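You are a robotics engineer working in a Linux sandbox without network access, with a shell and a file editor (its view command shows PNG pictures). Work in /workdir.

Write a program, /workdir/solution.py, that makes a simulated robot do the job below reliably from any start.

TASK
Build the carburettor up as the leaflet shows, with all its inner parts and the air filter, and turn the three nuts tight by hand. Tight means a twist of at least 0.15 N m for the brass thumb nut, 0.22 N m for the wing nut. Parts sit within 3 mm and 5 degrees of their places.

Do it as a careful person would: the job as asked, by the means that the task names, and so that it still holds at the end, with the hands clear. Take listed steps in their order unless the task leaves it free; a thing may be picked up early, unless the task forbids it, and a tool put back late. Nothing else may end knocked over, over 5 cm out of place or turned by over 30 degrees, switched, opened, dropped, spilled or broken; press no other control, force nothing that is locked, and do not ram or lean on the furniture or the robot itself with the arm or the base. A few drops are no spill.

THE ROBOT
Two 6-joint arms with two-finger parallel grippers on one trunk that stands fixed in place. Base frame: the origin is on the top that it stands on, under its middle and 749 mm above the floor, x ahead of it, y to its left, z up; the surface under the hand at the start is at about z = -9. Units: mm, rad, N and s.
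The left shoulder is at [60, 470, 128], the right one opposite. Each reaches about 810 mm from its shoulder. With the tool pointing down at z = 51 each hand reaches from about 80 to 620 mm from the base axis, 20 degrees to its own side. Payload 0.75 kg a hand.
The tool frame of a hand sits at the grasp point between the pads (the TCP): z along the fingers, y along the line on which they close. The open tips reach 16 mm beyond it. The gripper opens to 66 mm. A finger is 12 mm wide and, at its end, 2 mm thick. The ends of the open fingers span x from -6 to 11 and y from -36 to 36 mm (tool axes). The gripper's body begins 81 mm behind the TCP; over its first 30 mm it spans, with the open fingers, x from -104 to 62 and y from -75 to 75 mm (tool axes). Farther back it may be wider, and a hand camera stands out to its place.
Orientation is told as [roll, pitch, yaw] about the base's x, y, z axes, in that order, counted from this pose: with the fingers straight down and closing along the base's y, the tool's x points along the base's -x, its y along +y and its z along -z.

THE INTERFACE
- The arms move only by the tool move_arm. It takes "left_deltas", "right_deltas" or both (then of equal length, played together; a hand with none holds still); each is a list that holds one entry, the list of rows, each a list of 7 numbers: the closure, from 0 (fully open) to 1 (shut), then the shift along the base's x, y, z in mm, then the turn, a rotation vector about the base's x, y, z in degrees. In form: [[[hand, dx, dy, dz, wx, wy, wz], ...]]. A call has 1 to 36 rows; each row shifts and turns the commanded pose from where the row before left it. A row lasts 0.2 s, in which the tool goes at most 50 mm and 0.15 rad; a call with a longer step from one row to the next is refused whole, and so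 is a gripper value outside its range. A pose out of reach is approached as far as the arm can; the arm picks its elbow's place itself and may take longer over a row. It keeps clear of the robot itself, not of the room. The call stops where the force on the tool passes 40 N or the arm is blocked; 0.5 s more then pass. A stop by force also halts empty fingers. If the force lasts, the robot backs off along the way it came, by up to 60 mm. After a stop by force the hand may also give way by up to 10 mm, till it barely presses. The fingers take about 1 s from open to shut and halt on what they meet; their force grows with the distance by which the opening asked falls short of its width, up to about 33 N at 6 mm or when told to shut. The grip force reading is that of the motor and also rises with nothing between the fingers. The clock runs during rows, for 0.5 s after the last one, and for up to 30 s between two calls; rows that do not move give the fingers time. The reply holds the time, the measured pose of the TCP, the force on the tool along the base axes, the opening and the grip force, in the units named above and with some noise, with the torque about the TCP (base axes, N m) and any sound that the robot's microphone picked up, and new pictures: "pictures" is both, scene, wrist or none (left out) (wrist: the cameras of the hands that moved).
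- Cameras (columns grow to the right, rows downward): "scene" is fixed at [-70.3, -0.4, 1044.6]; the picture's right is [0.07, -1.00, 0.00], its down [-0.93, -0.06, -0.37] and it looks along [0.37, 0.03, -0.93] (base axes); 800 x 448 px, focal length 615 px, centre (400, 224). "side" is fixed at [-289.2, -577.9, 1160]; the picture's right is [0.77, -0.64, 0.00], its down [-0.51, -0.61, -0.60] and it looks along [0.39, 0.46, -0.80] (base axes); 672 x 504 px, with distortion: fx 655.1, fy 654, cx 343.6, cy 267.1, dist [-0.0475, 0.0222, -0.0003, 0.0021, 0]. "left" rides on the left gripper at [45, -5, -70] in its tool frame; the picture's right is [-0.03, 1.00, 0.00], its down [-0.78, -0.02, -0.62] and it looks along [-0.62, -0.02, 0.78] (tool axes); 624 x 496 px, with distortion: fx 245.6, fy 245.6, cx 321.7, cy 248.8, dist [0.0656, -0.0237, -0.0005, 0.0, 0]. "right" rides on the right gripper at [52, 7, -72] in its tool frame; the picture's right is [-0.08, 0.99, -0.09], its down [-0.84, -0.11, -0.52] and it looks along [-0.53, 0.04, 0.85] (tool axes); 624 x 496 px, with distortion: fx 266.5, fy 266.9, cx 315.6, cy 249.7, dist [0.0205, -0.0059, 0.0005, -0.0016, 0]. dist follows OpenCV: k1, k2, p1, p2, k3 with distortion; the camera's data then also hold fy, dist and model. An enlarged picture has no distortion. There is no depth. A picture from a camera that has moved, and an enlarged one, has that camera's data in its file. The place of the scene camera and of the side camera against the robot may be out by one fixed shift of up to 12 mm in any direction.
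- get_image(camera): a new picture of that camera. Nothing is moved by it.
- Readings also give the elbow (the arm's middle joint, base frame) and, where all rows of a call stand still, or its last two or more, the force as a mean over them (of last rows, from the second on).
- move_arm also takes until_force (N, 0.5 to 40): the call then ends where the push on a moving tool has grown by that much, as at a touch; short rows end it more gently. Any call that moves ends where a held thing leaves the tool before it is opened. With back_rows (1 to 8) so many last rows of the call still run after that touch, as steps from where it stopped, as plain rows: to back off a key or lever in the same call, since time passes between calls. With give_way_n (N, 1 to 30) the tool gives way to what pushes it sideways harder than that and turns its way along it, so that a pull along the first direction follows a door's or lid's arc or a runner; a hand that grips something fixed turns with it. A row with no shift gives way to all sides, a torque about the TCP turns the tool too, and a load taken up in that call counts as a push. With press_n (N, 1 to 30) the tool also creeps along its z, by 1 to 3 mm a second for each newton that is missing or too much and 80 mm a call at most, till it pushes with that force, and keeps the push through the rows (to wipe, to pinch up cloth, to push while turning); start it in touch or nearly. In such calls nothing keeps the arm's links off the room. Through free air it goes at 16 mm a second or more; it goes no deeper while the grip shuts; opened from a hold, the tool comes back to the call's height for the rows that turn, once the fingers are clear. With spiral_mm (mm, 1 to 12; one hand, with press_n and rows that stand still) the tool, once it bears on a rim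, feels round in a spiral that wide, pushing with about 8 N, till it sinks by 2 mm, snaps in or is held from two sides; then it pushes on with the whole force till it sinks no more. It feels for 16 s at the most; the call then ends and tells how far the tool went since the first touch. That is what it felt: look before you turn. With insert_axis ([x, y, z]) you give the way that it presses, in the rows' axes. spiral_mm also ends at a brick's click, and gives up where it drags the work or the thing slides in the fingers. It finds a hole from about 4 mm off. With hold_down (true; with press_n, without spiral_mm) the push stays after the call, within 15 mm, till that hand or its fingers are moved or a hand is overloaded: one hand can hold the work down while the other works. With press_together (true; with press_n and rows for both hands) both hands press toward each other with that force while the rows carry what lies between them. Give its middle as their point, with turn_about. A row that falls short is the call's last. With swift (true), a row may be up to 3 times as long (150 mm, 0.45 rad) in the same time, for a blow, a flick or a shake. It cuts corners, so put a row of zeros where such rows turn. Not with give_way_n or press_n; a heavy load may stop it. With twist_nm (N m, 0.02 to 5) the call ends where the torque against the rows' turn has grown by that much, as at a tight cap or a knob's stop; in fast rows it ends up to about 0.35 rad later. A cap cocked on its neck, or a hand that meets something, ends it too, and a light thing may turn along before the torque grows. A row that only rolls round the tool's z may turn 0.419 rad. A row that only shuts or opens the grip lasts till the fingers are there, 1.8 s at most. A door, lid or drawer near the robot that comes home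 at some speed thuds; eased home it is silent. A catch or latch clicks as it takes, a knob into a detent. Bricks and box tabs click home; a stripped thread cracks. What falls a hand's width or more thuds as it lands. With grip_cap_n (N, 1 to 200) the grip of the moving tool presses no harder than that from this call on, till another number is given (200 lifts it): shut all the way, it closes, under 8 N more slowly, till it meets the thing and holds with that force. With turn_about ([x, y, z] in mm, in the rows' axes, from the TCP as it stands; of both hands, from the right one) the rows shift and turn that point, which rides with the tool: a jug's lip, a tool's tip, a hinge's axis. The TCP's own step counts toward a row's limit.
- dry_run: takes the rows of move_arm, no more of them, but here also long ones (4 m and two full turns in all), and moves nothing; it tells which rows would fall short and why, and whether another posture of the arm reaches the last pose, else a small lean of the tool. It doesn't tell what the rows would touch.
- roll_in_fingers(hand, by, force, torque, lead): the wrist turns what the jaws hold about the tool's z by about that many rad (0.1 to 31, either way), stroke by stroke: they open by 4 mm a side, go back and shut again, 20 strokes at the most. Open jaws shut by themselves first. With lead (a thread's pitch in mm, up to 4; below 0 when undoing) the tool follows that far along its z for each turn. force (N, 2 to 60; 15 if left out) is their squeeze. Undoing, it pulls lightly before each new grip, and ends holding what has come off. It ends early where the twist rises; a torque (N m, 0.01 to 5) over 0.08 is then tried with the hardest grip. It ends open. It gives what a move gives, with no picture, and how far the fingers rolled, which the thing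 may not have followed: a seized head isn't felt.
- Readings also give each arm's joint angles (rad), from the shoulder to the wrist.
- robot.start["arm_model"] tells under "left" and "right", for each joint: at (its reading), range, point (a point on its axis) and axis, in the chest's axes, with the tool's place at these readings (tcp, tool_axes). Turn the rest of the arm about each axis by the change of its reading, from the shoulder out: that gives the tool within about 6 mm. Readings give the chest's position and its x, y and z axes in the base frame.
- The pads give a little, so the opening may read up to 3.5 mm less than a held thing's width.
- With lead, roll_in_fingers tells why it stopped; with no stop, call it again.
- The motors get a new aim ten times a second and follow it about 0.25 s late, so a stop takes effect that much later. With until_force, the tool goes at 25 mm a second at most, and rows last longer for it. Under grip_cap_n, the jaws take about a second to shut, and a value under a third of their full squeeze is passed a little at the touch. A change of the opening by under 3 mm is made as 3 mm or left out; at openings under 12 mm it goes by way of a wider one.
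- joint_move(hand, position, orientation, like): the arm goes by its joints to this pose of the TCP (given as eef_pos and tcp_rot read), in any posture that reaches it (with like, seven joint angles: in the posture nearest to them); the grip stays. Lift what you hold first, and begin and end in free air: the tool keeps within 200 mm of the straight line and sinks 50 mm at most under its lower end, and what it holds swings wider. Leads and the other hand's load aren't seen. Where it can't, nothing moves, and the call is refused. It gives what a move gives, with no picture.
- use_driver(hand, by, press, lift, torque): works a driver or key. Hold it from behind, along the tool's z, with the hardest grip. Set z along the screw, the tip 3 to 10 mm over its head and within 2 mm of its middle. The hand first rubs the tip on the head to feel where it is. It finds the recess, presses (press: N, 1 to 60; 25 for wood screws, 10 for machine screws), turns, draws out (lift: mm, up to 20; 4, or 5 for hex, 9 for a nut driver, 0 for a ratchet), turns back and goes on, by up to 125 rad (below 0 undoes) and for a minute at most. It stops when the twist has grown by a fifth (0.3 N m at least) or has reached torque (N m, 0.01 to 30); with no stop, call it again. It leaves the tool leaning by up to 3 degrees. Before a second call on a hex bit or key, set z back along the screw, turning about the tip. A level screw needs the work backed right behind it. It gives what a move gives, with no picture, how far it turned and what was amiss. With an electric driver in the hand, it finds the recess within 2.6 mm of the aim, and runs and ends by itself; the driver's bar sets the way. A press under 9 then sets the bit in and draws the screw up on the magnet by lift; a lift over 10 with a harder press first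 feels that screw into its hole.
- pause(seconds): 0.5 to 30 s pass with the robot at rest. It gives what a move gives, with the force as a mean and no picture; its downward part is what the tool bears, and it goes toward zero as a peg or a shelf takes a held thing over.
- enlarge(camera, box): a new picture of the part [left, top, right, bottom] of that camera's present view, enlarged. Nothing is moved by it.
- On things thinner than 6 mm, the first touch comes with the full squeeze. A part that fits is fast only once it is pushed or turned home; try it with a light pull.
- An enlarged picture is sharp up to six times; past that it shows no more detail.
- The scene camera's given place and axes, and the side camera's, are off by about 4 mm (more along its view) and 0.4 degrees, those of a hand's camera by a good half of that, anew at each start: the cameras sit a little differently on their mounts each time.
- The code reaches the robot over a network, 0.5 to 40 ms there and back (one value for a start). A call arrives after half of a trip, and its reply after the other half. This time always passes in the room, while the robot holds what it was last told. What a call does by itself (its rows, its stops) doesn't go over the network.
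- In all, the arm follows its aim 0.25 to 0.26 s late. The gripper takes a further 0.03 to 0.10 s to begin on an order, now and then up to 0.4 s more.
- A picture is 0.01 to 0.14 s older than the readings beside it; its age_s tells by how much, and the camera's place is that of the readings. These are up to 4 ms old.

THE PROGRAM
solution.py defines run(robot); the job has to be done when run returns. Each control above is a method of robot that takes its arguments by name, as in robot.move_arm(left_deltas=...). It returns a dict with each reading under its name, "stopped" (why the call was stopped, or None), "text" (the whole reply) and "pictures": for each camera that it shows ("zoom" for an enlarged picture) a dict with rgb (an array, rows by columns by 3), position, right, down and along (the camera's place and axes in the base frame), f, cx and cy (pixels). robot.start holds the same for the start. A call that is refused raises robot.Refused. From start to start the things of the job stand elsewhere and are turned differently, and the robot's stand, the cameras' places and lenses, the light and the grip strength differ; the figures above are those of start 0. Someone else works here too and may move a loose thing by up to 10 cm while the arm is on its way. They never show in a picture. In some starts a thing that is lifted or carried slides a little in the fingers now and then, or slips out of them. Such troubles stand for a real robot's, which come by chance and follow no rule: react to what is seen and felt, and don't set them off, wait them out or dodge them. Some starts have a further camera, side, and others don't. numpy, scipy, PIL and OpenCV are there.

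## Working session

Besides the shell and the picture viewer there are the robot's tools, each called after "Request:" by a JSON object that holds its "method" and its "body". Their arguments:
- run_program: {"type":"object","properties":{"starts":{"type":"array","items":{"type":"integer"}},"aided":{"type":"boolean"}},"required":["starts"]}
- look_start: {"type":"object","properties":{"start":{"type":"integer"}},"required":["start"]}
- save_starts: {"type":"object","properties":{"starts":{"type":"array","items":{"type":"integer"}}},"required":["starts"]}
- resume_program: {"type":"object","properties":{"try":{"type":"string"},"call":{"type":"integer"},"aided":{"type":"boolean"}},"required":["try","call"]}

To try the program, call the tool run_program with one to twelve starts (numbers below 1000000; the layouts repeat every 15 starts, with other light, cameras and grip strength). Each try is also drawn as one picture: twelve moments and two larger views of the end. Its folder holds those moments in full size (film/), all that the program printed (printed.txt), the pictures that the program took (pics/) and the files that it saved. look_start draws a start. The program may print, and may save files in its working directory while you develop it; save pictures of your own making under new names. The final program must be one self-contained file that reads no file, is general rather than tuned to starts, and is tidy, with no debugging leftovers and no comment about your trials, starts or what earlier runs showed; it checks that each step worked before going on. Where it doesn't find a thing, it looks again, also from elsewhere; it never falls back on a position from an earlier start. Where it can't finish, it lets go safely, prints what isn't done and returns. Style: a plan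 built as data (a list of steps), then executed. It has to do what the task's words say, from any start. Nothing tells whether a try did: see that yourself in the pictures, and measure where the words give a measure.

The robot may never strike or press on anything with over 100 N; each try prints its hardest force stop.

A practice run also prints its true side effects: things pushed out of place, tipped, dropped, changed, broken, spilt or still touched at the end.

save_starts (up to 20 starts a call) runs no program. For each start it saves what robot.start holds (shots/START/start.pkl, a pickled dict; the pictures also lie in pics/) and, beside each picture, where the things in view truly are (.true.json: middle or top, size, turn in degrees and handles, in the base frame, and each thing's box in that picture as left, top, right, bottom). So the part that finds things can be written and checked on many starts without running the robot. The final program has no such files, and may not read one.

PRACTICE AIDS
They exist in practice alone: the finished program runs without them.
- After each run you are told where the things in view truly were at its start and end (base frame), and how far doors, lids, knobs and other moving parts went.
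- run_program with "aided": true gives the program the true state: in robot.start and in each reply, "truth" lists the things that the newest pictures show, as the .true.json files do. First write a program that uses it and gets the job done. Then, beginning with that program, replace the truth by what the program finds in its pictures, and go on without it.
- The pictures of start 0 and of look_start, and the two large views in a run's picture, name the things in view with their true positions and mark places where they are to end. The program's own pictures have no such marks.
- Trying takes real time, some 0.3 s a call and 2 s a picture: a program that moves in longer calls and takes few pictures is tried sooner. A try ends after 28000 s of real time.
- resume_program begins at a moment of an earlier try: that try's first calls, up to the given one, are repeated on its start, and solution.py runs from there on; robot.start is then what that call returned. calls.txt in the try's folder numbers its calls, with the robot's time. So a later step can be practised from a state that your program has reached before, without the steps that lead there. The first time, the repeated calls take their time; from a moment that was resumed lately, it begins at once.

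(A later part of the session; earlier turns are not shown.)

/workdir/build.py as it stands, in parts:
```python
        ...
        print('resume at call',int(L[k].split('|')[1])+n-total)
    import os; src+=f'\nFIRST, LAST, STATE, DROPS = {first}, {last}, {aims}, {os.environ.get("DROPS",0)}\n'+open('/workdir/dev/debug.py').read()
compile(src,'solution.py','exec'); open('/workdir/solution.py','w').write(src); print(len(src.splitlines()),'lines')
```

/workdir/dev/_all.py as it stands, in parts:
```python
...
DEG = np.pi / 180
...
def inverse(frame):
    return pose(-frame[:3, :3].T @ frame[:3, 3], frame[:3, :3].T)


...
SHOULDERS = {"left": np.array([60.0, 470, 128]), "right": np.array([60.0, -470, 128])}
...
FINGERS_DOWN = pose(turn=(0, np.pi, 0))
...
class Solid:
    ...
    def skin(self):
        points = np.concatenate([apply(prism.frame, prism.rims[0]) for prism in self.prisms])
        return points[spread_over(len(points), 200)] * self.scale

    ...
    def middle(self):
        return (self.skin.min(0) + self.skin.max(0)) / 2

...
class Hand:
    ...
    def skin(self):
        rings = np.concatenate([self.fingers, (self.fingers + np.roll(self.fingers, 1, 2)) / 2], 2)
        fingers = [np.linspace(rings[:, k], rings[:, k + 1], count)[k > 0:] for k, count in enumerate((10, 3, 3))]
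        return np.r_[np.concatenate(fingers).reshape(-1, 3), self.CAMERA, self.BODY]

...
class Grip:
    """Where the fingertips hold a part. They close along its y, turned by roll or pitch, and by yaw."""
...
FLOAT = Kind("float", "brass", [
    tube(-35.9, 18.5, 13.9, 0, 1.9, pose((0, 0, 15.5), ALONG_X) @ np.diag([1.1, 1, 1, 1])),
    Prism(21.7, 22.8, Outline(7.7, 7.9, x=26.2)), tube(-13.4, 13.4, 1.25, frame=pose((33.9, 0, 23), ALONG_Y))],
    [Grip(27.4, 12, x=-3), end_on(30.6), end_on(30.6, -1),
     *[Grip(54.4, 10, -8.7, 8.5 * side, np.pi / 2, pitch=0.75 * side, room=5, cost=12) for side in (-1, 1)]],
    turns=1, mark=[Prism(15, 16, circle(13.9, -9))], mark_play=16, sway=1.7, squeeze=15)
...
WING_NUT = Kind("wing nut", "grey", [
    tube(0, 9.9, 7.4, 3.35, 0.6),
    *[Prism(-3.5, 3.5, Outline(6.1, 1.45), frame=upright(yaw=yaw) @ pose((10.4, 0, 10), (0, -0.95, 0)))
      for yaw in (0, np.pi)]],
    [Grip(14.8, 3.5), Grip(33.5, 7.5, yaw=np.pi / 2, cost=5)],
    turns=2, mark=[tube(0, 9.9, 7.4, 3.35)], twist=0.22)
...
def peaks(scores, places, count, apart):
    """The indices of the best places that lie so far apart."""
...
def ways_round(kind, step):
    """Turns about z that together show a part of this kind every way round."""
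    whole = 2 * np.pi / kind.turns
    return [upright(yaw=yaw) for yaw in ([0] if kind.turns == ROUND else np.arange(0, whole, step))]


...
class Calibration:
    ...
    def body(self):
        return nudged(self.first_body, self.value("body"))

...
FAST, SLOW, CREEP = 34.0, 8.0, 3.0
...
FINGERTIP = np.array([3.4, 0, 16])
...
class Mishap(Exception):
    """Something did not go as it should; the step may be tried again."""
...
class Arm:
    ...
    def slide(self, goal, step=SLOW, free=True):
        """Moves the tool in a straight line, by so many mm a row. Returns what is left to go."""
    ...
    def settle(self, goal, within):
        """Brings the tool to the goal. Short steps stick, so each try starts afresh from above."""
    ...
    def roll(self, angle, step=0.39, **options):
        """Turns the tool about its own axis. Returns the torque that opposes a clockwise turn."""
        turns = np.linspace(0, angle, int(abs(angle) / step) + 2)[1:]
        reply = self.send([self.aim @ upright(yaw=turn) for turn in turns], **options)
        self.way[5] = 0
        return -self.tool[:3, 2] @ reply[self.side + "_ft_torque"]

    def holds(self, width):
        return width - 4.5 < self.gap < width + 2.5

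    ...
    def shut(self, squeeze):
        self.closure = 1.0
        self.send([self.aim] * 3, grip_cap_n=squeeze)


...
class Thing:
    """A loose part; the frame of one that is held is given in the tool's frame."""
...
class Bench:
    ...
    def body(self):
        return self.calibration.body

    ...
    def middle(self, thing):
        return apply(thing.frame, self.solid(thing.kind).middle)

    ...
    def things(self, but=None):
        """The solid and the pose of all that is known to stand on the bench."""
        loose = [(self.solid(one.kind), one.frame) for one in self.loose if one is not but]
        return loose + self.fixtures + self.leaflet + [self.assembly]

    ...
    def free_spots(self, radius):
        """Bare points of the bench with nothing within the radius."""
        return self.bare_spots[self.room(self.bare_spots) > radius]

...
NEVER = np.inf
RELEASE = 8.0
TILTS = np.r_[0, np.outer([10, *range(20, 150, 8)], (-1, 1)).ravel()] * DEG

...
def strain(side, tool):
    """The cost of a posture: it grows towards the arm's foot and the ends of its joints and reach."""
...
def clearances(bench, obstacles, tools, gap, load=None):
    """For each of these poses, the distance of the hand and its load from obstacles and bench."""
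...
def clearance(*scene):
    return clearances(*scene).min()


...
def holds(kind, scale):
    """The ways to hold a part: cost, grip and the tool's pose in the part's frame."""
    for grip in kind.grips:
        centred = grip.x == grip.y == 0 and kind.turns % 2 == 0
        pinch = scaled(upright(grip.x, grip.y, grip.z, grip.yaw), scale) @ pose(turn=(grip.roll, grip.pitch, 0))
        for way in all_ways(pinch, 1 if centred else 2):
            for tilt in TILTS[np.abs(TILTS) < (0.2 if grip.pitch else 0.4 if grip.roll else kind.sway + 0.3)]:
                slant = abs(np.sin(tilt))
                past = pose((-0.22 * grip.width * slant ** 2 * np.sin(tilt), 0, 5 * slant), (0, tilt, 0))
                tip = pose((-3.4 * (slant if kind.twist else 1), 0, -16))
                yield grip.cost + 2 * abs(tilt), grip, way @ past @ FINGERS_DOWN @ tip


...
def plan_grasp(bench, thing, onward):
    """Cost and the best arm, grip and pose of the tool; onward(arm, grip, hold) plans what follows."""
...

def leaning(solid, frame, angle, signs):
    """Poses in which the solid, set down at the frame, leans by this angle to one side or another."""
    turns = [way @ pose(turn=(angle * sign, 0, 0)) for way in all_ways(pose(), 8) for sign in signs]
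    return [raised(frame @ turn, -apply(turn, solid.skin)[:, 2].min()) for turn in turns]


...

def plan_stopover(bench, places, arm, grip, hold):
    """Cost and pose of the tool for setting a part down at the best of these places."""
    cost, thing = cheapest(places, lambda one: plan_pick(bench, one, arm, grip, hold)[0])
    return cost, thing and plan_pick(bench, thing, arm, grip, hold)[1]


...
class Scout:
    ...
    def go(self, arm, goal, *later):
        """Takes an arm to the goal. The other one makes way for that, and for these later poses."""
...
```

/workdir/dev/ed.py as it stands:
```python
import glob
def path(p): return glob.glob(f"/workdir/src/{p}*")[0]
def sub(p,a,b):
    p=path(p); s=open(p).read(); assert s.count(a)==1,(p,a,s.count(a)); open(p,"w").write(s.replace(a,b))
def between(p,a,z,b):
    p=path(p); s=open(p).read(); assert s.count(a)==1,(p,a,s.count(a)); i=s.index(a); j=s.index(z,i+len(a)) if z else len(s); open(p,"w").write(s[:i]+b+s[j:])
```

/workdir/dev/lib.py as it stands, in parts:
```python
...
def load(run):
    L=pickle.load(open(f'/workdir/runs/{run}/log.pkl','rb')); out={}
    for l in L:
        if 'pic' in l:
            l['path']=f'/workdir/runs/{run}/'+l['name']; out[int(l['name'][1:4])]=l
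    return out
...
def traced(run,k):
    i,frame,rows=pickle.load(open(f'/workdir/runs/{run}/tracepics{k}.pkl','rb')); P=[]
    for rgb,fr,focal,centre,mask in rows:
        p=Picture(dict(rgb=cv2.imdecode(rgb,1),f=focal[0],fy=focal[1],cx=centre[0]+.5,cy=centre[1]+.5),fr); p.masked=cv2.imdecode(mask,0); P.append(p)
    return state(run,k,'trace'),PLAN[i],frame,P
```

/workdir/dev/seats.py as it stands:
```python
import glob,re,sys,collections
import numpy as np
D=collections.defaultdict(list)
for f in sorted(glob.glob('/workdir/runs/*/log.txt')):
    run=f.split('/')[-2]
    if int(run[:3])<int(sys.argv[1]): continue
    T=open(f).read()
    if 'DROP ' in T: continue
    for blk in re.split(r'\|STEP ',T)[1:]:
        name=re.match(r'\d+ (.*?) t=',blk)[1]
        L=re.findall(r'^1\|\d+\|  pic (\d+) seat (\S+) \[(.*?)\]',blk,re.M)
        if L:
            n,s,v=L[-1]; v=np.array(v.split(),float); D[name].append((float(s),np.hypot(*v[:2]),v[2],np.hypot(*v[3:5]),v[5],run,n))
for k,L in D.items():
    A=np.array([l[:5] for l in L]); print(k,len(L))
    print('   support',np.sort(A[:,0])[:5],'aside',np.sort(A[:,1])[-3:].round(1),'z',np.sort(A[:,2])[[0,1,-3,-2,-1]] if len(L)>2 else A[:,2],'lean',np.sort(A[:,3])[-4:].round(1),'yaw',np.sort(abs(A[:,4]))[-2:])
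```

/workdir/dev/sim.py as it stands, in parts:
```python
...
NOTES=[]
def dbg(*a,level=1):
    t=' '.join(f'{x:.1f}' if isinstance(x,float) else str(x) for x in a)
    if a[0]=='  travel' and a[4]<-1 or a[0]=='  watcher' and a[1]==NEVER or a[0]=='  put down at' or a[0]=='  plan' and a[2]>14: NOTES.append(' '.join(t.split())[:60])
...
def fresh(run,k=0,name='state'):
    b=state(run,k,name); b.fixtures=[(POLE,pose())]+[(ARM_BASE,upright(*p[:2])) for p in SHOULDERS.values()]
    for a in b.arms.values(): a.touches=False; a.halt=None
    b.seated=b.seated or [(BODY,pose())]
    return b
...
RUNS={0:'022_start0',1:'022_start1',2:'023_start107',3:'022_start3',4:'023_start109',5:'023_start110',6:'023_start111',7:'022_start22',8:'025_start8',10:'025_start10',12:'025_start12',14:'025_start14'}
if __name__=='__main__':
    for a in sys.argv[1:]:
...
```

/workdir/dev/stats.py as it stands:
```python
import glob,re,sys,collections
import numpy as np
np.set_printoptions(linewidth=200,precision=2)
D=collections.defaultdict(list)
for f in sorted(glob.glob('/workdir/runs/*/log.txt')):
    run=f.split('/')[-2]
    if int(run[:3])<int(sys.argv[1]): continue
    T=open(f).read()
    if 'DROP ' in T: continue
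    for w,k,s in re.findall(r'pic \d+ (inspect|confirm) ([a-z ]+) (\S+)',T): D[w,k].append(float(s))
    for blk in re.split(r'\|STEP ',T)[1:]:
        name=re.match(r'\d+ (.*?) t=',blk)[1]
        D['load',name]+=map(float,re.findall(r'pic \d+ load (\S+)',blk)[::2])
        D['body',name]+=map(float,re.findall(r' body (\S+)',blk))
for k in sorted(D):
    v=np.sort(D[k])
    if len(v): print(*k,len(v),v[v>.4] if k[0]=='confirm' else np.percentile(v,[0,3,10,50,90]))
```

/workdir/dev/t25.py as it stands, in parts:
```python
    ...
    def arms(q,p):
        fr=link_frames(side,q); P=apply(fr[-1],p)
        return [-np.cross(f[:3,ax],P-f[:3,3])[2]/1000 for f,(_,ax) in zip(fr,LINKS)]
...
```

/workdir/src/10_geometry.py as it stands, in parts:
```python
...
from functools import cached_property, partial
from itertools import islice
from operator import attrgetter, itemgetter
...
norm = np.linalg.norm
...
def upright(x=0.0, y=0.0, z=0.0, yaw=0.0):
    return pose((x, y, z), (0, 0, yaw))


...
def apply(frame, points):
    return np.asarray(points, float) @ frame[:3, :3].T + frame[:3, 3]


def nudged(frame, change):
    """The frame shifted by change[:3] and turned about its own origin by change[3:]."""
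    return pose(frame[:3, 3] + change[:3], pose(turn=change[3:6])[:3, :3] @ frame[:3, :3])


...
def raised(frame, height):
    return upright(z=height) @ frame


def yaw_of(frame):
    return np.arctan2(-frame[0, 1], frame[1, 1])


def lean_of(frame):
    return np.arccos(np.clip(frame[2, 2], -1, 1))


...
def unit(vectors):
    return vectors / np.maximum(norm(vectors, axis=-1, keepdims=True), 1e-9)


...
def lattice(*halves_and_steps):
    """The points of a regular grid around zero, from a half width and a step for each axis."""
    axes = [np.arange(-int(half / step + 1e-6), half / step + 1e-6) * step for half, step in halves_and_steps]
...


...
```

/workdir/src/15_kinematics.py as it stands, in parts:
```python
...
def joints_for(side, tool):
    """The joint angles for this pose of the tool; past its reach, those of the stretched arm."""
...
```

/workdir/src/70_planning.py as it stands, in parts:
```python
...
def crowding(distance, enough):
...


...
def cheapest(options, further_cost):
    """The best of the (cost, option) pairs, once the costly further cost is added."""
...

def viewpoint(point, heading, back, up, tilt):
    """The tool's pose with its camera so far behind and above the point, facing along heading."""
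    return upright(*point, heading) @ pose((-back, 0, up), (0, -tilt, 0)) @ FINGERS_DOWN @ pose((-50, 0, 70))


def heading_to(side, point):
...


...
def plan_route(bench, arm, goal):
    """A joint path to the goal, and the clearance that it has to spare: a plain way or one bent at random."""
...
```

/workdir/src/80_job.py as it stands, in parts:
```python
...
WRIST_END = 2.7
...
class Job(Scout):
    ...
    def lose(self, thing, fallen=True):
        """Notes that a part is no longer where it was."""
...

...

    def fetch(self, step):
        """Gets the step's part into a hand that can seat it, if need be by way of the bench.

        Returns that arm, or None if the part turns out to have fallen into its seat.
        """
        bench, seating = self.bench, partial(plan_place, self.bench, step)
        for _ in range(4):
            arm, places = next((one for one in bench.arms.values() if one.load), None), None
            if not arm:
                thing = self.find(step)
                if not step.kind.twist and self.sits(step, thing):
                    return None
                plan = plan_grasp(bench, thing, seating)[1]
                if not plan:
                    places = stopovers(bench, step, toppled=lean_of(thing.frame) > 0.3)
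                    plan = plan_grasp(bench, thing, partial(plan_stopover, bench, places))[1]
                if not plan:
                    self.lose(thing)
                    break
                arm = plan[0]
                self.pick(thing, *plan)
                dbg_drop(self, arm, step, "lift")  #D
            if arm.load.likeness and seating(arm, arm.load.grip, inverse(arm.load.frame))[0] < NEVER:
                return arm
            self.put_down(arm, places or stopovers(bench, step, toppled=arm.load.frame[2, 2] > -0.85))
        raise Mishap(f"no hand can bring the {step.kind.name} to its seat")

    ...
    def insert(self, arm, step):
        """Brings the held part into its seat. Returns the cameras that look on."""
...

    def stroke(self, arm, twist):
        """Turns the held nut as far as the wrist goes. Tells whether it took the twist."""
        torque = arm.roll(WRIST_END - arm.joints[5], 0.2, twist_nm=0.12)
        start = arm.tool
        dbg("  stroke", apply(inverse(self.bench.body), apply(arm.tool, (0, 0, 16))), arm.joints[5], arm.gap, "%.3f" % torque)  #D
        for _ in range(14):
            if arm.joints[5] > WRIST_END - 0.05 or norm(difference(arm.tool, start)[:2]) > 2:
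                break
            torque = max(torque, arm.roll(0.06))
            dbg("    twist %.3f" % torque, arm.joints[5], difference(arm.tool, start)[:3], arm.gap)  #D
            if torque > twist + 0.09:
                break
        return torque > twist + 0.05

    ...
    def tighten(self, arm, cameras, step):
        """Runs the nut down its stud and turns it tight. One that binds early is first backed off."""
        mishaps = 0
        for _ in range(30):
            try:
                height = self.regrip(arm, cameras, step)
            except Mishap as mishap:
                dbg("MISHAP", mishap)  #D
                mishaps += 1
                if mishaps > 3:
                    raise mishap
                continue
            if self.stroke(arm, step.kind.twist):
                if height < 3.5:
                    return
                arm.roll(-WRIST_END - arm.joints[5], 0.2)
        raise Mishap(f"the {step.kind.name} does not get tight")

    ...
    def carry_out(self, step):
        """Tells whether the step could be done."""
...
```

```bash
cd /workdir && W=130 ./lg 034_start158 1 7 7; W=130 ./lg 034_start158 1 10 10; python dev/stats.py 34 | tail -16; python dev/seats.py 34 | tail -18
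```

```text
328|STEP 7 pump plunger t=500 cpu=76
328|  plan pump plunger 0.71 left [-1.05 0.06 0.67 0.01 0.81 -0.27] tilt 1.71
330|  pic 177 inspect pump plunger 0.84 [-0.54 1.63 0.66 1.36 1.01 0.09]
333|  pic 178 inspect pump plunger 0.91 [-0.4 0.15 -0.26 0.06 0.09 -0.04]
339|  shut 10.00 of 11.34
344|  line up [ -0.3 -0.46 -14.35 -1.16 0.28 0. ] support 0.70
351|  line up [-0.22 -0.21 0.99 0.37 0.4 0. ] support 0.71
352|  down to 1.45 left [ 0.16 1.05 -5.99 0.47 0.2 -0.04]
354|  height 7.99 enough 3.00 0.73
366|  height after press 3.47 0.54 [ 1.57 -3.25 3.47 -1.1 1.18 0. ]
369|  line up [-1.06 1.82 -6.06 0.74 -0.24 0. ] support 0.48
376|  line up [ 1.92 -0.64 1.56 0.32 -0.36 0. ] support 0.52
379|  line up [ 0.16 0.01 -0.03 0.48 -0.75 0. ] support 0.53
380|  down to 1.44 left [-0.04 1.03 -2.22 0.29 0.17 -0.06]
381|  down to 0.00 left [-0.16 0.7 -1.63 0.29 0.25 -0.07]
383|  height 4.67 enough 3.00 0.83
394|  height after press -1.92 0.76 [ 0.74 -0.8 -1.92 -0.44 -1.14 0. ]
400|  pic 217 seat 0.68 [ 0.02 -0.13 1.04 -1.68 -1.17 0. ]
492|STEP 10 gasket t=721 cpu=102
492|  plan gasket 10.94 right [ 1.01 0.19 0.53 0.13 0.72 -0.66] tilt 9.52
495|  pic 275 inspect gasket 0.88 [ 0.22 0.7 -1.25 0.42 0.34 0.19]
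498|  pic 276 inspect gasket 0.88 [ 0.01 -0.08 0.07 0.02 -0.05 -0.02]
506|  shut 19.50 of 19.87
512|  line up [ 0.56 -1.33 -13.49 -0.16 0.41 -1.88] support 0.82
518|  line up [ 0.33 -0.62 -0. 0.07 -0.12 0.02] support 0.80
525|  line up [-0.61 -0.76 0.02 -0.16 -0.24 -0.13] support 0.78
527|    TEXT stopped in row 8 (right hand): the held thing left the tool; the commanded pose is now the measured one ['stopped in 
534|  pic 291 seat 0.40 [ 0.76 0.36 -0.6 -0.48 2.86 0.05]
inspect thumb nut 28 [0.54 0.56 0.58 0.63 0.68]
inspect top cover 9 [0.14 0.27 0.59 0.75 0.77]
inspect wing nut 12 [0.61 0.62 0.66 0.77 0.86]
load booster venturi 38 [0.62 0.63 0.66 0.68 0.7 ]
load choke tube 33 [0.46 0.64 0.67 0.7  0.73]
load emulsion tube 38 [0.63 0.67 0.7  0.76 0.83]
load filter element 22 [0.5  0.51 0.54 0.66 0.7 ]
load filter lid 21 [0.62 0.64 0.66 0.72 0.76]
load float 15 [0.71 0.72 0.73 0.77 0.83]
load fuel strainer 17 [0.59 0.6  0.61 0.67 0.82]
load gasket 34 [0.61 0.72 0.78 0.81 0.84]
load pump plunger 24 [0.48 0.51 0.53 0.72 0.8 ]
load pump spring 16 [0.68 0.68 0.7  0.78 0.82]
load thumb nut 46 [0.51 0.53 0.57 0.64 0.7 ]
load top cover 19 [0.63 0.64 0.65 0.69 0.72]
load wing nut 16 [0.57 0.58 0.59 0.62 0.67]
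pump plunger 4
   support [0.68 0.68 0.69 0.77] aside [0.2 0.2 0.4] z [0.11 0.15 0.15 0.17 1.04] lean [0.2 0.5 0.5 2. ] yaw [0. 0.]
fuel strainer 4
   support [0.82 0.83 0.84 0.84] aside [1.  1.1 1.3] z [-0.19 -0.16 -0.16 -0.13  0.01] lean [0.1 0.7 0.8 0.9] yaw [0. 0.]
float 4
   support [0.72 0.72 0.73 0.73] aside [0.9 1.  1.5] z [0.09 0.1  0.1  0.14 0.17] lean [0.4 0.6 1.  1. ] yaw [0.61 1.81]
gasket 4
   support [0.4  0.74 0.75 0.77] aside [0.4 0.6 0.8] z [-0.6  -0.02 -0.02  0.04  0.06] lean [0.1 0.1 0.1 2.9] yaw [0.27 0.6 ]
top cover 4
   support [0.69 0.72 0.73 0.76] aside [0.6 0.8 1. ] z [-0.28 -0.19 -0.19 -0.13 -0.02] lean [0.2 0.3 0.4 0.5] yaw [0.19 0.19]
thumb nut 8
   support [0.56 0.58 0.61 0.62 0.66] aside [0.6 0.8 1. ] z [0.4  0.47 0.61 0.64 0.65] lean [1.1 1.3 1.3 2.1] yaw [0. 0.]
filter element 4
   support [0.69 0.71 0.72 0.74] aside [0.3 0.6 1. ] z [0.17 0.2  0.2  0.21 0.22] lean [0.1 0.1 0.1 0.4] yaw [0. 0.]
filter lid 4
   support [0.69 0.72 0.75 0.76] aside [0.7 0.9 0.9] z [0.76 0.88 0.88 1.03 1.04] lean [0.1 0.2 0.2 0.3] yaw [0. 0.]
wing nut 3
   support [0.6  0.65 0.67] aside [0.2 0.5 1. ] z [-0.74 -0.59 -0.74 -0.59 -0.46] lean [0.3 1.4 1.5] yaw [68.51 88.23]
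```

```bash
cd /workdir && cat > /tmp/e.py <<'EOF'
import sys; sys.path.insert(0,'/workdir/dev')
from ed import *
sub('25','pitch=0.75 * side','pitch=0.8 * side')
sub('70','(0.2 if grip.pitch else','(0.1 if grip.pitch else')
sub('70','range(20, 150, 8)','range(20, 181, 8)')
between('70','def leaning(','def plan_stopover(','''def resting(solid, frames, attitudes):
    """Poses in which the solid is set down at the frames in these attitudes, facing one way or another."""
    return [raised(frame @ way @ attitude, -apply(attitude, solid.skin)[:, 2].min())
            for frame in frames for way in all_ways(pose(), 8) for attitude in attitudes]


def stopovers(bench, step, now):
    """Where and how to set a part down for a better grip, each with the cost of going on from there.

    Let go with a small lean, a part falls upright. A toppled one that can't be turned that far in
    one go is laid in the open, on its side or as it lies now, to be taken at a slant from its top.
    """
    kind, solid = step.kind, bench.solid(step.kind)

    def feasible(frames, onward, most):
        places = ((plan_grasp(bench, Thing(kind, frame), onward)[0], frame) for frame in frames)
        return list(islice((place for place in places if place[0] < NEVER), most))

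    def leaning(angle):
        return [pose(turn=(side * angle, 0, 0)) for side in (1, -1)[:1 + (kind.turns == 1)]]

    def at_a_slant(cost, lean):
        return lambda arm, grip, hold: (cost if lean_of(hold @ FINGERS_DOWN) < lean - 0.58 else NEVER, None)

    spots = bench.free_spots(solid.radius + 18)
    nearness = 1 / np.max([norm(spots - place, axis=1) for place in SHOULDERS.values()], axis=0)
    frames = [pose(spots[k], bench.body[:3, :3]) for k in peaks(nearness, spots, 40, 45)]
    places = feasible((frame @ way for frame in frames for way in ways_round(kind, np.pi / 2)),
                      partial(plan_place, bench, step), 10)
    if lean_of(now) > 0.3 and kind.sway > 1.5:
        foot = solid.skin[solid.skin[:, 2] < solid.skin[:, 2].min() + 0.2, 1].max()
        safe = min(0.65 * np.arctan2(foot, solid.middle[2]), 0.35)
        places += [(cost + 8 * share, way) for cost, frame in places[::2] for share in (0.5, 1)
                   for way in resting(solid, [frame], leaning(share * safe))]
        places += feasible(resting(solid, frames[:5], leaning(1.68)), at_a_slant(20, 1.68), 16)
        places += feasible(resting(solid, frames[:5], [pose(turn=now[:3, :3])]), at_a_slant(40, lean_of(now)), 12)
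    return [(cost, Thing(kind, frame)) for cost, frame in places]


''')
sub('80','stopovers(bench, step, toppled=lean_of(thing.frame) > 0.3)','stopovers(bench, step, thing.frame)')
sub('80','stopovers(bench, step, toppled=arm.load.frame[2, 2] > -0.85)','stopovers(bench, step, FINGERS_DOWN @ arm.load.frame)')
sub('25','[Grip(14.8, 3.5),','[Grip(14.8, 4.5),')
sub('80','''    def stroke(self, arm, twist):
        """Turns the held nut as far as the wrist goes. Tells whether it took the twist."""
        torque = arm.roll(WRIST_END - arm.joints[5], 0.2, twist_nm=0.12)''','''    def stroke(self, arm, twist, pace=0.2):
        """Turns the held nut as far as the wrist goes. Tells whether it took the twist."""
        torque = arm.roll(WRIST_END - arm.joints[5], pace, twist_nm=0.12)''')
sub('80','if self.stroke(arm, step.kind.twist):','if self.stroke(arm, step.kind.twist, 0.2 if height > 0.5 else 0.12):')
EOF
python /tmp/e.py; grep -n "^def pose" -A8 src/10_geometry.py; cat > dev/replan.py <<'EOF'
import sys; sys.path.insert(0,'/workdir/dev')
from sim import *
def replay(b,step,frame):
    job=Job.__new__(Job); job.bench=b; job.robot=None; job.last_seen=None; job.has_fallen=False; t0=time.time(); NOTES.clear()
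    def search(step,frame,fallen):
        if lean_of(frame)<.4: frame=upright(*frame[:2,3],b.level,yaw_of(frame))
        elif abs(lean_of(frame)-1.68)<.02:
            ax=unit(np.cross(frame[:3,2],[0,0,1])); frame=nudged(frame,np.r_[0,0,0,ax*.11]); frame=raised(frame,b.level-apply(frame,b.solid(step.kind).skin)[:,2].min())
        return Thing(step.kind,frame,2)
    job.search=search; b.loose=[t for t in b.loose if t.kind is not step.kind]+[Thing(step.kind,frame,2)]
    lib.print=lambda t:NOTES.append(t)
    ok=job.carry_out(step)
    return ok,[re.sub(r'\[.*?\]','',n) if n.startswith('plan') else n for n in NOTES if 'inf' not in n],round(time.time()-t0)
if __name__=='__main__':
    run,k=sys.argv[1],int(sys.argv[2]); _,step,frame,P=traced(run,k)
    print(replay(fresh(run,k,'trace'),step,frame))
EOF
(timeout 500 python dev/replan.py 034_start156 5 > /tmp/a.out 2>&1) & (timeout 500 python dev/replan.py 030_start148 2 > /tmp/b.out 2>&1); wait; tail -5 /tmp/a.out /tmp/b.out 2>/dev/null || (cat /tmp/a.out /tmp/b.out)
```

```text
28:def pose(place=(0, 0, 0), turn=(0, 0, 0)):
29-    """A pose from a place and a rotation vector or matrix."""
30-    turn = np.asarray(turn, float)
31-    out = np.eye(4)
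32-    out[:3, :3] = turn if turn.ndim == 2 else cv2.Rodrigues(turn)[0]
33-    out[:3, 3] = place
34-    return out
35-
36-
(False, ['Trouble: no hand can bring the wing nut to its seat.', 'Trouble: no hand can bring the wing nut to its seat.'], 48)
(True, ['plan float 55.0 left  tilt', 'put down at [112.49 55.66 29.25] lean 96.3 hand 11.8', 'plan float 25.2 left  tilt 4', 'tilt 46 h 21.0'], 10)
```

```bash
cd /workdir && cat > /tmp/f.py <<'EOF'
import sys; sys.path.insert(0,'/workdir/dev')
from sim import *
_,step,frame,P=traced('034_start156',5); b=fresh('034_start156',5,'trace'); T=Thing(WING_NUT,frame,2)
print(frame, b.level, inverse(b.body)@frame[:,3])
for c,g,h in holds(WING_NUT,b.scale):
  for w in all_ways(frame,2):
    tool=w@h
    if tool[2,2]<-.55 and abs(tool[2,1])<.85:
        print(g.width,'lean',round(lean_of(tool@FINGERS_DOWN)/DEG),'hold',round(lean_of(h@FINGERS_DOWN)/DEG),tool[:3,2],tool[2,:2],[float(round(strain(a.side,tool),1)) for a in b.arms.values()], [round(clearance(b,[o],[tool],g.width+4)) for o in [b.assembly,b.things()[0]]])
EOF
python /tmp/f.py | head -50
```

```text
[[  0.88   0.31   0.36 225.16]
 [  0.48  -0.55  -0.68 139.8 ]
 [ -0.02   0.77  -0.63   2.94]
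 [  0.     0.     0.     1.  ]] -8.291833503453198 [-80.18 -64.81 -55.87   1.  ]
14.8 lean 54 hold 156 [ 0.69 -0.43 -0.59] [0.24 0.77] [3.0, inf] [-74, -74]
14.8 lean 55 hold 156 [-0.03 -0.82 -0.57] [ 0.27 -0.77] [inf, inf] [-87, -87]
14.8 lean 55 hold 156 [-0.03 -0.82 -0.57] [-0.27  0.77] [inf, inf] [-50, -50]
14.8 lean 54 hold 156 [ 0.69 -0.43 -0.59] [-0.24 -0.77] [3.4, inf] [-41, -41]
14.8 lean 52 hold 164 [ 0.59 -0.52 -0.61] [0.16 0.77] [inf, inf] [-37, -37]
14.8 lean 53 hold 164 [ 0.11 -0.79 -0.61] [ 0.19 -0.77] [inf, inf] [-50, -50]
14.8 lean 53 hold 164 [ 0.11 -0.79 -0.61] [-0.19  0.77] [inf, inf] [-25, -25]
14.8 lean 52 hold 164 [ 0.59 -0.52 -0.61] [-0.16 -0.77] [inf, inf] [-16, -16]
14.8 lean 51 hold 172 [ 0.48 -0.61 -0.63] [0.07 0.77] [inf, inf] [-4, -4]
14.8 lean 51 hold 172 [ 0.24 -0.74 -0.63] [ 0.1  -0.77] [inf, inf] [-15, -15]
14.8 lean 51 hold 172 [ 0.24 -0.74 -0.63] [-0.1   0.77] [inf, inf] [-4, -9]
14.8 lean 51 hold 172 [ 0.48 -0.61 -0.63] [-0.07 -0.77] [inf, inf] [0, 0]
14.8 lean 51 hold 180 [ 0.36 -0.68 -0.63] [-0.02  0.77] [inf, inf] [6, -1]
14.8 lean 51 hold 180 [ 0.36 -0.68 -0.63] [ 0.02 -0.77] [inf, inf] [7, -4]
14.8 lean 51 hold 180 [ 0.36 -0.68 -0.63] [-0.02  0.77] [inf, inf] [6, -1]
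14.8 lean 51 hold 180 [ 0.36 -0.68 -0.63] [ 0.02 -0.77] [inf, inf] [7, -4]
33.5 lean 53 hold 76 [-0.39  0.7  -0.6 ] [ 0.8  -0.02] [1.8, 0.5] [-108, -108]
33.5 lean 53 hold 76 [-0.39  0.7  -0.6 ] [-0.8   0.02] [inf, 0.6] [-83, -83]
33.5 lean 45 hold 84 [-0.35  0.62 -0.7 ] [ 0.71 -0.02] [0.0, 0.4] [-49, -49]
33.5 lean 45 hold 84 [-0.35  0.62 -0.7 ] [-0.71  0.02] [inf, 0.4] [-39, -39]
33.5 lean 37 hold 92 [-0.3   0.53 -0.79] [ 0.61 -0.02] [0.0, 0.3] [-17, -7]
33.5 lean 37 hold 92 [-0.3   0.53 -0.79] [-0.61  0.02] [inf, 0.2] [-18, -7]
33.5 lean 29 hold 100 [-0.25  0.42 -0.87] [ 0.49 -0.02] [0.0, 0.6] [-16, -5]
33.5 lean 29 hold 100 [-0.25  0.42 -0.87] [-0.49  0.02] [inf, 0.7] [-16, -5]
33.5 lean 21 hold 108 [-0.19  0.31 -0.93] [ 0.36 -0.02] [0.0, 2.5] [-18, -1]
33.5 lean 21 hold 108 [-0.19  0.31 -0.93] [-0.36  0.02] [inf, 2.8] [-20, -1]
33.5 lean 13 hold 116 [-0.12  0.2  -0.97] [ 0.23 -0.02] [0.0, inf] [-14, 4]
33.5 lean 13 hold 116 [-0.12  0.2  -0.97] [-0.23  0.02] [inf, inf] [-13, 4]
33.5 lean 5 hold 124 [-0.06  0.07 -1.  ] [ 0.09 -0.02] [0.0, inf] [-12, 10]
33.5 lean 5 hold 124 [-0.06  0.07 -1.  ] [-0.09  0.02] [inf, inf] [-12, 9]
33.5 lean 3 hold 132 [ 0.01 -0.05 -1.  ] [-0.05 -0.02] [0.0, inf] [-13, 14]
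33.5 lean 3 hold 132 [ 0.01 -0.05 -1.  ] [0.05 0.02] [inf, inf] [-13, 14]
33.5 lean 11 hold 140 [ 0.07 -0.17 -0.98] [-0.18 -0.02] [0.0, inf] [-13, 14]
33.5 lean 11 hold 140 [ 0.07 -0.17 -0.98] [0.18 0.02] [inf, inf] [-13, 16]
33.5 lean 19 hold 148 [ 0.14 -0.29 -0.95] [-0.32 -0.02] [1.9, inf] [-9, 14]
33.5 lean 19 hold 148 [ 0.14 -0.29 -0.95] [0.32 0.02] [inf, inf] [-11, 17]
33.5 lean 27 hold 156 [ 0.2  -0.4  -0.89] [-0.45 -0.02] [inf, inf] [-1, 14]
33.5 lean 27 hold 156 [ 0.2  -0.4  -0.89] [0.45 0.02] [inf, inf] [-12, 19]
33.5 lean 35 hold 164 [ 0.26 -0.51 -0.82] [-0.57 -0.02] [inf, inf] [10, 13]
33.5 lean 35 hold 164 [ 0.26 -0.51 -0.82] [0.57 0.02] [inf, inf] [-6, 12]
33.5 lean 43 hold 172 [ 0.31 -0.6  -0.74] [-0.68 -0.02] [inf, inf] [-5, -5]
33.5 lean 43 hold 172 [ 0.31 -0.6  -0.74] [0.68 0.02] [inf, inf] [2, -4]
33.5 lean 51 hold 180 [ 0.36 -0.68 -0.63] [0.77 0.02] [inf, inf] [-55, -55]
33.5 lean 51 hold 180 [ 0.36 -0.68 -0.63] [-0.77 -0.02] [inf, inf] [-50, -50]
33.5 lean 51 hold 180 [ 0.36 -0.68 -0.63] [0.77 0.02] [inf, inf] [-55, -55]
33.5 lean 51 hold 180 [ 0.36 -0.68 -0.63] [-0.77 -0.02] [inf, inf] [-50, -50]
```

```bash
cd /workdir && cat src/15_kinematics.py; cat >> /tmp/f.py <<'EOF'
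print('----')
for c,g,h in holds(WING_NUT,b.scale):
  for w in all_ways(frame,2):
    tool=w@h
    if g.width>30 and 145<lean_of(h@FINGERS_DOWN)/DEG<175 and tool[2,2]<-.55: print(round(lean_of(tool@FINGERS_DOWN)/DEG),joints_for('left',tool),joints_for('right',tool))
EOF
python /tmp/f.py | sed -n '/----/,$p'
```

```text
# ---------------------------------------------------------------------------------------------
# Kinematics of the two arms
# ---------------------------------------------------------------------------------------------

SHOULDERS = {"left": np.array([60.0, 470, 128]), "right": np.array([60.0, -470, 128])}
LINKS = [((0, 0, 0), 2), ((0, 0, 0), 1), ((59.55, 0, 300), 1),
         ((200, 0, 0), 0), ((100, 0, 0), 1), ((70, 0, 0), 0)]
FLANGE = pose((129.8, 0, 0), (0, np.pi / 2, 0))
JOINT_RANGE = np.array([[-2.6, -1.7, -1.48, -2.0, 0.35, -2.98], [2.6, 1.16, 1.5, 2.0, 2.14, 2.98]])
FINGERS_DOWN = pose(turn=(0, np.pi, 0))


def link_frames(side, joints):
    """The frames of the six joints, and last that of the tool."""
    frames = [pose(SHOULDERS[side])]
    for (offset, axis), angle in zip(LINKS, joints):
        frames.append(frames[-1] @ pose(offset, np.eye(3)[axis] * angle))
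    return frames[1:] + [frames[-1] @ FLANGE]


def tool_at(side, joints):
    return link_frames(side, joints)[-1]


def jacobian(side, joints, point=(0, 0, 0)):
    """How each joint (the columns) shifts this point of the tool, and turns the tool."""
    *frames, tool = link_frames(side, joints)
    axes = np.array([frame[:3, axis] for frame, (_, axis) in zip(frames, LINKS)])
    return np.c_[np.cross(axes, apply(tool, point) - np.array(frames)[:, :3, 3]), axes].T


def joints_for(side, tool):
    """The joint angles for this pose of the tool; past its reach, those of the stretched arm."""
    x, y, z = tool[:3, 3] - 199.8 * tool[:3, 2] - SHOULDERS[side]
    upper, fore = np.hypot(59.55, 300), 300
    span = np.clip(norm((x, y, z)), 50, upper + fore - 0.01)
    heading, rise = np.arctan2(y, x), np.arctan2(z, np.hypot(x, y))
    lift = rise + np.arccos((upper ** 2 + span ** 2 - fore ** 2) / (2 * upper * span))
    dip = np.arccos((fore ** 2 + span ** 2 - upper ** 2) / (2 * fore * span)) - rise
    shoulder = np.arctan2(300, 59.55) - lift
    wrist = (upright(yaw=heading) @ pose(turn=(0, dip, 0)))[:3, :3].T @ tool[:3, :3] @ FLANGE[:3, :3].T
    return np.array([heading, shoulder, dip - shoulder, np.arctan2(wrist[1, 0], -wrist[2, 0]),
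                     np.arccos(np.clip(wrist[0, 0], -1, 1)), np.arctan2(wrist[0, 1], wrist[0, 2])])


def read_pose(reading, side):
    turn = Rotation.from_euler("xyz", reading[side + "_tcp_rot"]).as_matrix()
    return pose(reading[side + "_eef_pos"], turn) @ FINGERS_DOWN


----
19 [-1.1   0.14  0.67 -0.01  0.44 -0.03] [ 1.36  1.26 -1.36 -0.21  1.93  2.38]
19 [-1.1   0.13  0.68 -0.01  0.43  3.11] [ 1.37  1.26 -1.36 -0.21  1.92 -0.75]
27 [-1.11  0.1   0.78  0.01  0.23 -0.05] [ 1.39  1.28 -1.36 -0.3   2.02  2.38]
27 [-1.11  0.09  0.79  0.01  0.22  3.09] [ 1.39  1.28 -1.36 -0.3   2.01 -0.76]
35 [-1.11  0.08  0.89  1.54  0.01 -1.59] [ 1.41  1.3  -1.36 -0.4   2.1   2.36]
35 [-1.11  0.08  0.89  2.08  0.01  1.02] [ 1.42  1.3  -1.36 -0.4   2.1  -0.78]
43 [-1.12  0.09  0.98  3.06  0.25 -3.11] [ 1.43  1.33 -1.36 -0.5   2.19  2.33]
43 [-1.12  0.09  0.99  3.06  0.25  0.03] [ 1.44  1.33 -1.36 -0.5   2.18 -0.81]
```

```bash
cd /workdir && cat > /tmp/e.py <<'EOF'
import sys; sys.path.insert(0,'/workdir/dev')
from ed import *
sub('70','def viewpoint(point','''def plan_nudge(bench, thing):
    """An arm and the poses through which its shut fingers push a thing towards the open bench."""
    middle, radius, options = bench.middle(thing), bench.solid(thing.kind).radius, []
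    spots = bench.free_spots(radius + 18)
    for way in (turn[:3, 0] for turn in all_ways(pose(), 16)):
        room = bench.room(middle + np.outer((0, 20, 40, 60), way))
        cost = norm(spots - middle - 60 * way, axis=1).min(initial=500) / 20 + 3 * crowding(room[-1], 80)
        for arm, (turn, tilt) in product(bench.arms.values(), lattice((3, 0.5), (0.75, 0.125))):
            tool = (upright(*middle[:2], bench.level + 4, heading_to(arm.side, middle) + turn)
                    @ pose(turn=(0, tilt, 0)) @ FINGERS_DOWN @ pose(-FINGERTIP))
            tools = [pose(way * shift) @ tool for shift in np.linspace(-9, 60, 4) - radius]
            tools = [raised(tools[0], 30), *tools, raised(tools[-1], 30)]
            if room[1:].min() > min(room[0], radius):
                options.append((cost + abs(tilt) + max(strain(arm.side, one) for one in tools), (arm, tools)))
    return cheapest(options, lambda one: crowding(clearance(bench, bench.things(), one[1], 0), 10))[1]


def viewpoint(point''')
sub('80','''                if not plan:
                    self.lose(thing)
                    break
''','''                if not plan:
                    self.nudge(thing)
                    continue
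''')
sub('80','    def fetch(self, step):','''    def nudge(self, thing):
        """Pushes a part that no hand can grasp away from where it lies."""
        self.lose(thing)
        plan = plan_nudge(self.bench, thing)
        if not plan:
            raise Mishap(f"no hand can get at the {thing.kind.name}")
        arm, tools = plan
        dbg("  nudge", arm.side, apply(tools[1], FINGERTIP), apply(tools[-2], FINGERTIP), "lean", lean_of(tools[0] @ FINGERS_DOWN) / DEG)  #D
        arm.shut(thing.kind.squeeze)
        self.go(arm, *tools)
        arm.settle(tools[1], 1.5)
        arm.slide(tools[-2], CREEP, free=False)
        arm.slide(tools[-1])

    def fetch(self, step):''')
EOF
python /tmp/e.py; sed -n 1,26p src/10_geometry.py; sed -i 's/^from itertools import islice$/from itertools import islice, product/' src/10_geometry.py; cat > /tmp/f.py <<'EOF'
import sys; sys.path.insert(0,'/workdir/dev')
from sim import *
for run,k,kind in ('034_start156',5,WING_NUT),('032_start148',5,FLOAT):
    _,step,frame,P=traced(run,k); b=fresh(run,k,'trace'); T=Thing(kind,frame,2); t0=time.time()
    p=plan_nudge(b,T); print(b.middle(T),time.time()-t0)
    if p: print(p[0].side,apply(p[1][1],FINGERTIP),apply(p[1][-2],FINGERTIP),p[1][0][:3,2],joints_for(p[0].side,p[1][1]),clearance(b,b.things(),p[1],0),plan_route(b,p[0],p[1][0])[0])
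EOF
python /tmp/f.py; sed -n '/^def heading_to/,$p' src/70_planning.py
```

```text
"""Builds up the carburettor from its leaflet with the two arms.

Every part is a small edge model. The fixed cameras find the parts, the hand cameras measure
them, and pictures of the carburettor's body tell where each hand truly is. PLAN, at the end of
this file, lists the steps; run() executes them and checks each one before it goes on.
"""
import re
from contextlib import suppress
from dataclasses import dataclass, field, replace
from functools import cached_property, partial
from itertools import islice
from operator import attrgetter, itemgetter

import cv2
import numpy as np
from scipy.linalg import block_diag
from scipy.spatial.distance import cdist
from scipy.spatial.transform import Rotation

# ---------------------------------------------------------------------------------------------
# Poses: 4 x 4 matrices, in mm and rad
# ---------------------------------------------------------------------------------------------

DEG = np.pi / 180
norm = np.linalg.norm

[228.02 134.39  -2.08] 11.933619499206543
[ 83.89 -22.98  10.07] 4.030199289321899
right [83.89 23.7   0.23] [ 83.89 -45.3    0.23] [-0.48  0.06 -0.88] [ 1.32  0.66 -0.18  0.53  1.21 -1.92] 10.362826508106394 10.75411444965573
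def heading_to(side, point):
    return np.arctan2(*(point - SHOULDERS[side])[1::-1])


def joint_path(side, corners):
    """Rows of joint angles along the straight pieces between these postures."""
    path = []
    for first, last in zip(corners, corners[1:]):
        tools = [tool_at(side, joints) for joints in np.linspace(first, last, 5)]
        changes = np.array([difference(b, a) for a, b in zip(tools, tools[1:])])
        rows = max(norm(changes[:, :3], axis=1).sum() / FAST, norm(changes[:, 3:], axis=1).sum() / 0.13)
        path += list(np.linspace(first, last, int(rows) + 2)[1:])
    return path


def lifted(side, joints, height, inward):
    """The posture with the tool at least so high and drawn towards the shoulder, or None."""
    tool = tool_at(side, np.clip(joints, JOINT_RANGE[0] + 0.07, JOINT_RANGE[1] - 0.07))
    outward = unit((tool[:3, 3] - SHOULDERS[side]) * (1, 1, 0))
    for shift in np.r_[0, 20, -20, 40, -40, 70, -70, 100, -100] + inward:
        moved_tool = pose(-shift * outward) @ raised(tool, max(0.0, height - tool[2, 3]))
        if strain(side, moved_tool) < NEVER:
            return joints_for(side, moved_tool)
    return None


def arches(bench, side, first, last):
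    """The corners of plain ways between two postures: up, across and down."""
    far = norm((tool_at(side, first) - tool_at(side, last))[:2, 3]) > 40
    for inward in 0, 100, 200, -100:
        for height in (0, 100, 130, 160, 200, 250, 300, 360)[int(far):]:
            up, over = ([lifted(side, one, bench.level + height, shift) for one in (first, last)]
                        for shift in (0, inward))
            if all(one is not None for one in up + over):
                yield np.array([up[0], *over, up[1]] if inward else up)
    yield np.linspace(first, last, 4)[1:3]


def plan_route(bench, arm, goal):
    """A joint path to the goal, and the clearance that it has to spare: a plain way or one bent at random."""
    side, obstacles = arm.side, bench.obstacles(arm)
    first, last = arm.joints + arm.offsets(arm.joints), joints_for(side, goal)
    at_ends = np.minimum(clearances(bench, obstacles, [arm.tool, goal], arm.gap, arm.load), 12) - 3

    def rate(corners):
        path = joint_path(side, [first, *corners, last])
        frames = np.array([link_frames(side, joints) for joints in path])
        tools, places = frames[:, -1], frames[:, :, :3, 3]
        away = norm((places[:, -1:] - np.array([arm.tool, goal])[:, :3, 3]) * (1, 1, 0.15), axis=2)
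        needed = np.minimum((at_ends + 0.35 * away).min(1), 22)
        spare = np.min(clearances(bench, obstacles, tools, arm.gap, arm.load) - needed)
        links = np.linspace(places[:, 1:5], places[:, 2:6], 8).reshape(-1, 3)
        for solid, frame in bench.leaflet:
            spare = min(spare, solid.distance(frame, links).min() - 35)
        return spare, path, corners

    best, chance = (-NEVER, None, None), np.random.default_rng(0)
    for corners in arches(bench, side, first, last):
        best = max(best, rate(corners), key=itemgetter(0))
        if best[0] >= 0:
            break
    for _ in range(300):
        corners = best[2] + chance.normal(0, chance.choice([0.05, 0.15, 0.4]), best[2].shape) * (1, 1, 1, 1, 1, 3)
        if best[0] < 0 and all(strain(side, tool_at(side, joints)) < NEVER for joints in corners):
            best = max(best, rate(np.clip(corners, *JOINT_RANGE)), key=itemgetter(0))
    return best[:2]


def travel(bench, arm, goal, route=None):
    spare, path = route or plan_route(bench, arm, goal)
    dbg("  travel", arm.side, goal[:3, 3], "spare", spare, "rows", len(path or ()), level=2 if spare >= 0 else 1)  #D
    if spare < -14:
        raise Mishap(f"the {arm.side} arm has no free way")
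    offsets = np.linspace(arm.offsets(arm.joints), path[-1] - arm.joints_at(goal), len(path))
    arm.follow(path - offsets, careful=False)
```

```bash
cd /workdir && cat > /tmp/f.py <<'EOF'
import sys; sys.path.insert(0,'/workdir/dev')
from sim import *
_,step,frame,P=traced('034_start156',5); b=fresh('034_start156',5,'trace'); T=Thing(WING_NUT,frame,2); m=b.middle(T); r=b.solid(WING_NUT).radius
W=[t[:3,0] for t in all_ways(pose(),16)]
print(r,[ (k,b.room(m+np.outer((0,20,40,60),w)).round()) for k,w in enumerate(W)])
for arm in b.arms.values():
  for turn,tilt in lattice((3,.5),(.75,.125)):
    tool=upright(*m[:2],b.level+4,heading_to(arm.side,m)+turn)@pose(turn=(0,tilt,0))@FINGERS_DOWN@pose(-FINGERTIP)
    if strain(arm.side,tool)<NEVER and (c:=clearance(b,b.things(),[tool],0))>-1:
        out=[]
        for k,w in enumerate(W):
            ts=[pose(w*s)@tool for s in np.linspace(-9,60,4)-r]; cs=clearances(b,b.things(),ts,0)
            if cs[:3].min()>-4: out.append((k,cs.round()))
        print(arm.side,turn,tilt,tool[:3,2],round(c),out)
EOF
python /tmp/f.py | sed 's/array//g' | cut -c1-700
```

```text
16.230940565966026 [(0, ([5., 3., 4., 6.])), (1, ([ 5., 10., 19., 28.])), (2, ([ 5., 16., 22., 23.])), (3, ([ 5., 20., 12.,  3.])), (4, ([ 5., 22., 10., -1.])), (5, ([ 5., 24., 16., 17.])), (6, ([ 5., 25., 31., 37.])), (7, ([ 5., 25., 45., 51.])), (8, ([ 5., 25., 45., 65.])), (9, ([ 5., 23., 40., 58.])), (10, ([ 5., 18., 31., 44.])), (11, ([ 5., 11., 17., 24.])), (12, ([5., 3., 2., 1.])), (13, ([5., 1., 1., 1.])), (14, ([5., 1., 1., 1.])), (15, ([5., 1., 1., 1.]))]
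left -0.5 -0.625 [-0.02 -0.58 -0.81] 1 [(0, ([2., 1., 1., 1.])), (1, ([0., 1., 1., 1.])), (7, ([-2.,  1.,  1.,  2.])), (8, ([1., 1., 1., 2.])), (9, ([ 1.,  1.,  1., -5.])), (10, ([  1.,   1.,  -4., -10.])), (14, ([ 1.,  1., -3., -8.])), (15, ([ 1.,  1., -2., -4.]))]
left 0.5 -0.625 [ 0.48 -0.33 -0.81] 2 [(2, ([ 5.,  2.,  2., -1.])), (3, ([0., 2., 5., 3.])), (10, ([1., 1., 4., 7.])), (11, ([ 5.,  2.,  1., -3.]))]
```

```bash
cd /workdir && cat > /tmp/e.py <<'EOF'
import sys; sys.path.insert(0,'/workdir/dev')
from ed import *
sub('70','[raised(tools[0], 30), *tools, raised(tools[-1], 30)]','[tools[0] @ upright(z=-30), *tools, tools[-1] @ upright(z=-30)]')
EOF
python /tmp/e.py; grep -n "^def upright" -A3 src/10_geometry.py; cat > /tmp/f.py <<'EOF'
import sys; sys.path.insert(0,'/workdir/dev')
from sim import *
for run,k,kind in ('034_start156',5,WING_NUT),:
    _,step,frame,P=traced(run,k); b=fresh(run,k,'trace'); T=Thing(kind,frame,2); t0=time.time()
    p=plan_nudge(b,T); print(b.middle(T),time.time()-t0)
    if p: print(p[0].side,apply(p[1][1],FINGERTIP),apply(p[1][-2],FINGERTIP),p[1][0][:3,2],joints_for(p[0].side,p[1][1]),clearance(b,b.things(),p[1],0),plan_route(b,p[0],p[1][0])[0])
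EOF
python /tmp/f.py
```

```text
37:def upright(x=0.0, y=0.0, z=0.0, yaw=0.0):
38-    return pose((x, y, z), (0, 0, yaw))
39-
40-
[228.02 134.39  -2.08] 12.664291858673096
```

```bash
cd /workdir && cat > /tmp/f2.py <<'EOF'
import sys; sys.path.insert(0,'/workdir/dev')
from sim import *
_,step,frame,P=traced('034_start156',5); b=fresh('034_start156',5,'trace'); T=Thing(WING_NUT,frame,2); m=b.middle(T); r=b.solid(WING_NUT).radius
W=[t[:3,0] for t in all_ways(pose(),16)]
for arm in b.arms.values():
  for turn,tilt,spin in lattice((3,.25),(.75,.125),(1,.5)):
    tool=upright(*m[:2],b.level+4,heading_to(arm.side,m)+turn)@pose(turn=(0,tilt,0))@upright(yaw=spin)@FINGERS_DOWN@pose(-FINGERTIP)
    if strain(arm.side,tool)<NEVER and (c:=clearance(b,b.things(),[tool],0))>-1:
        ts=[pose(W[8]*s)@tool for s in np.linspace(-9,50,4)-r]; ts=[ts[0]@upright(z=-25),*ts,ts[-1]@upright(z=-25)]
        print(arm.side,turn,tilt,spin,clearances(b,b.things(),ts,0).round(),np.array([strain(arm.side,t) for t in ts]).round(1))
EOF
python /tmp/f2.py | cut -c1-200 | head -30
```

```text
left 0.5 -0.75 -1.0 [19. -1.  0. 11. 11. 36.] [2.4 2.7 2.2 1.7 1.2 0.7]
left 0.75 -0.75 -1.0 [12. -9. -0. 11. 11. 26.] [0.6 0.7 0.6 0.6 0.6 0.5]
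left -0.75 -0.625 -0.5 [25.  1. -0. -3. -1. 18.] [0.6 0.6 0.7 1.  1.5 0.7]
left -0.75 -0.625 0.0 [21.  1.  1. -4. -5. 19.] [0.5 0.5 0.5 0.9 1.4 0.6]
left -0.5 -0.625 0.0 [22.  1.  1.  1.  2. 22.] [1.7 2.3 2.8 inf inf inf]
left -0.5 -0.625 1.0 [26.  1.  0.  5.  5. 30.] [1.5 2.1 2.6 inf inf inf]
left 0.5 -0.625 -1.0 [15. -8. -1.  9. 14. 42.] [2.7 inf inf 2.4 1.9 1.2]
left 0.5 -0.625 -0.5 [15. -8. -0.  9. 12. 42.] [inf inf inf 2.5 2.  1.3]
left 0.5 -0.625 0.0 [15. -5.  1. 10. 12. 42.] [inf inf inf 2.6 2.1 1.4]
left -2.5 0.625 1.0 [11. -8.  0. 13. 14. 41.] [1.2 1.9 1.4 1.  0.6 0.3]
left 2.25 0.625 -1.0 [22.  2.  1.  2.  3. 18.] [0.2 0.3 0.3 0.3 0.4 0.3]
left 2.5 0.625 -1.0 [24.  1.  1.  8.  2. 22.] [0.3 0.8 1.2 1.6 2.1 1.4]
```

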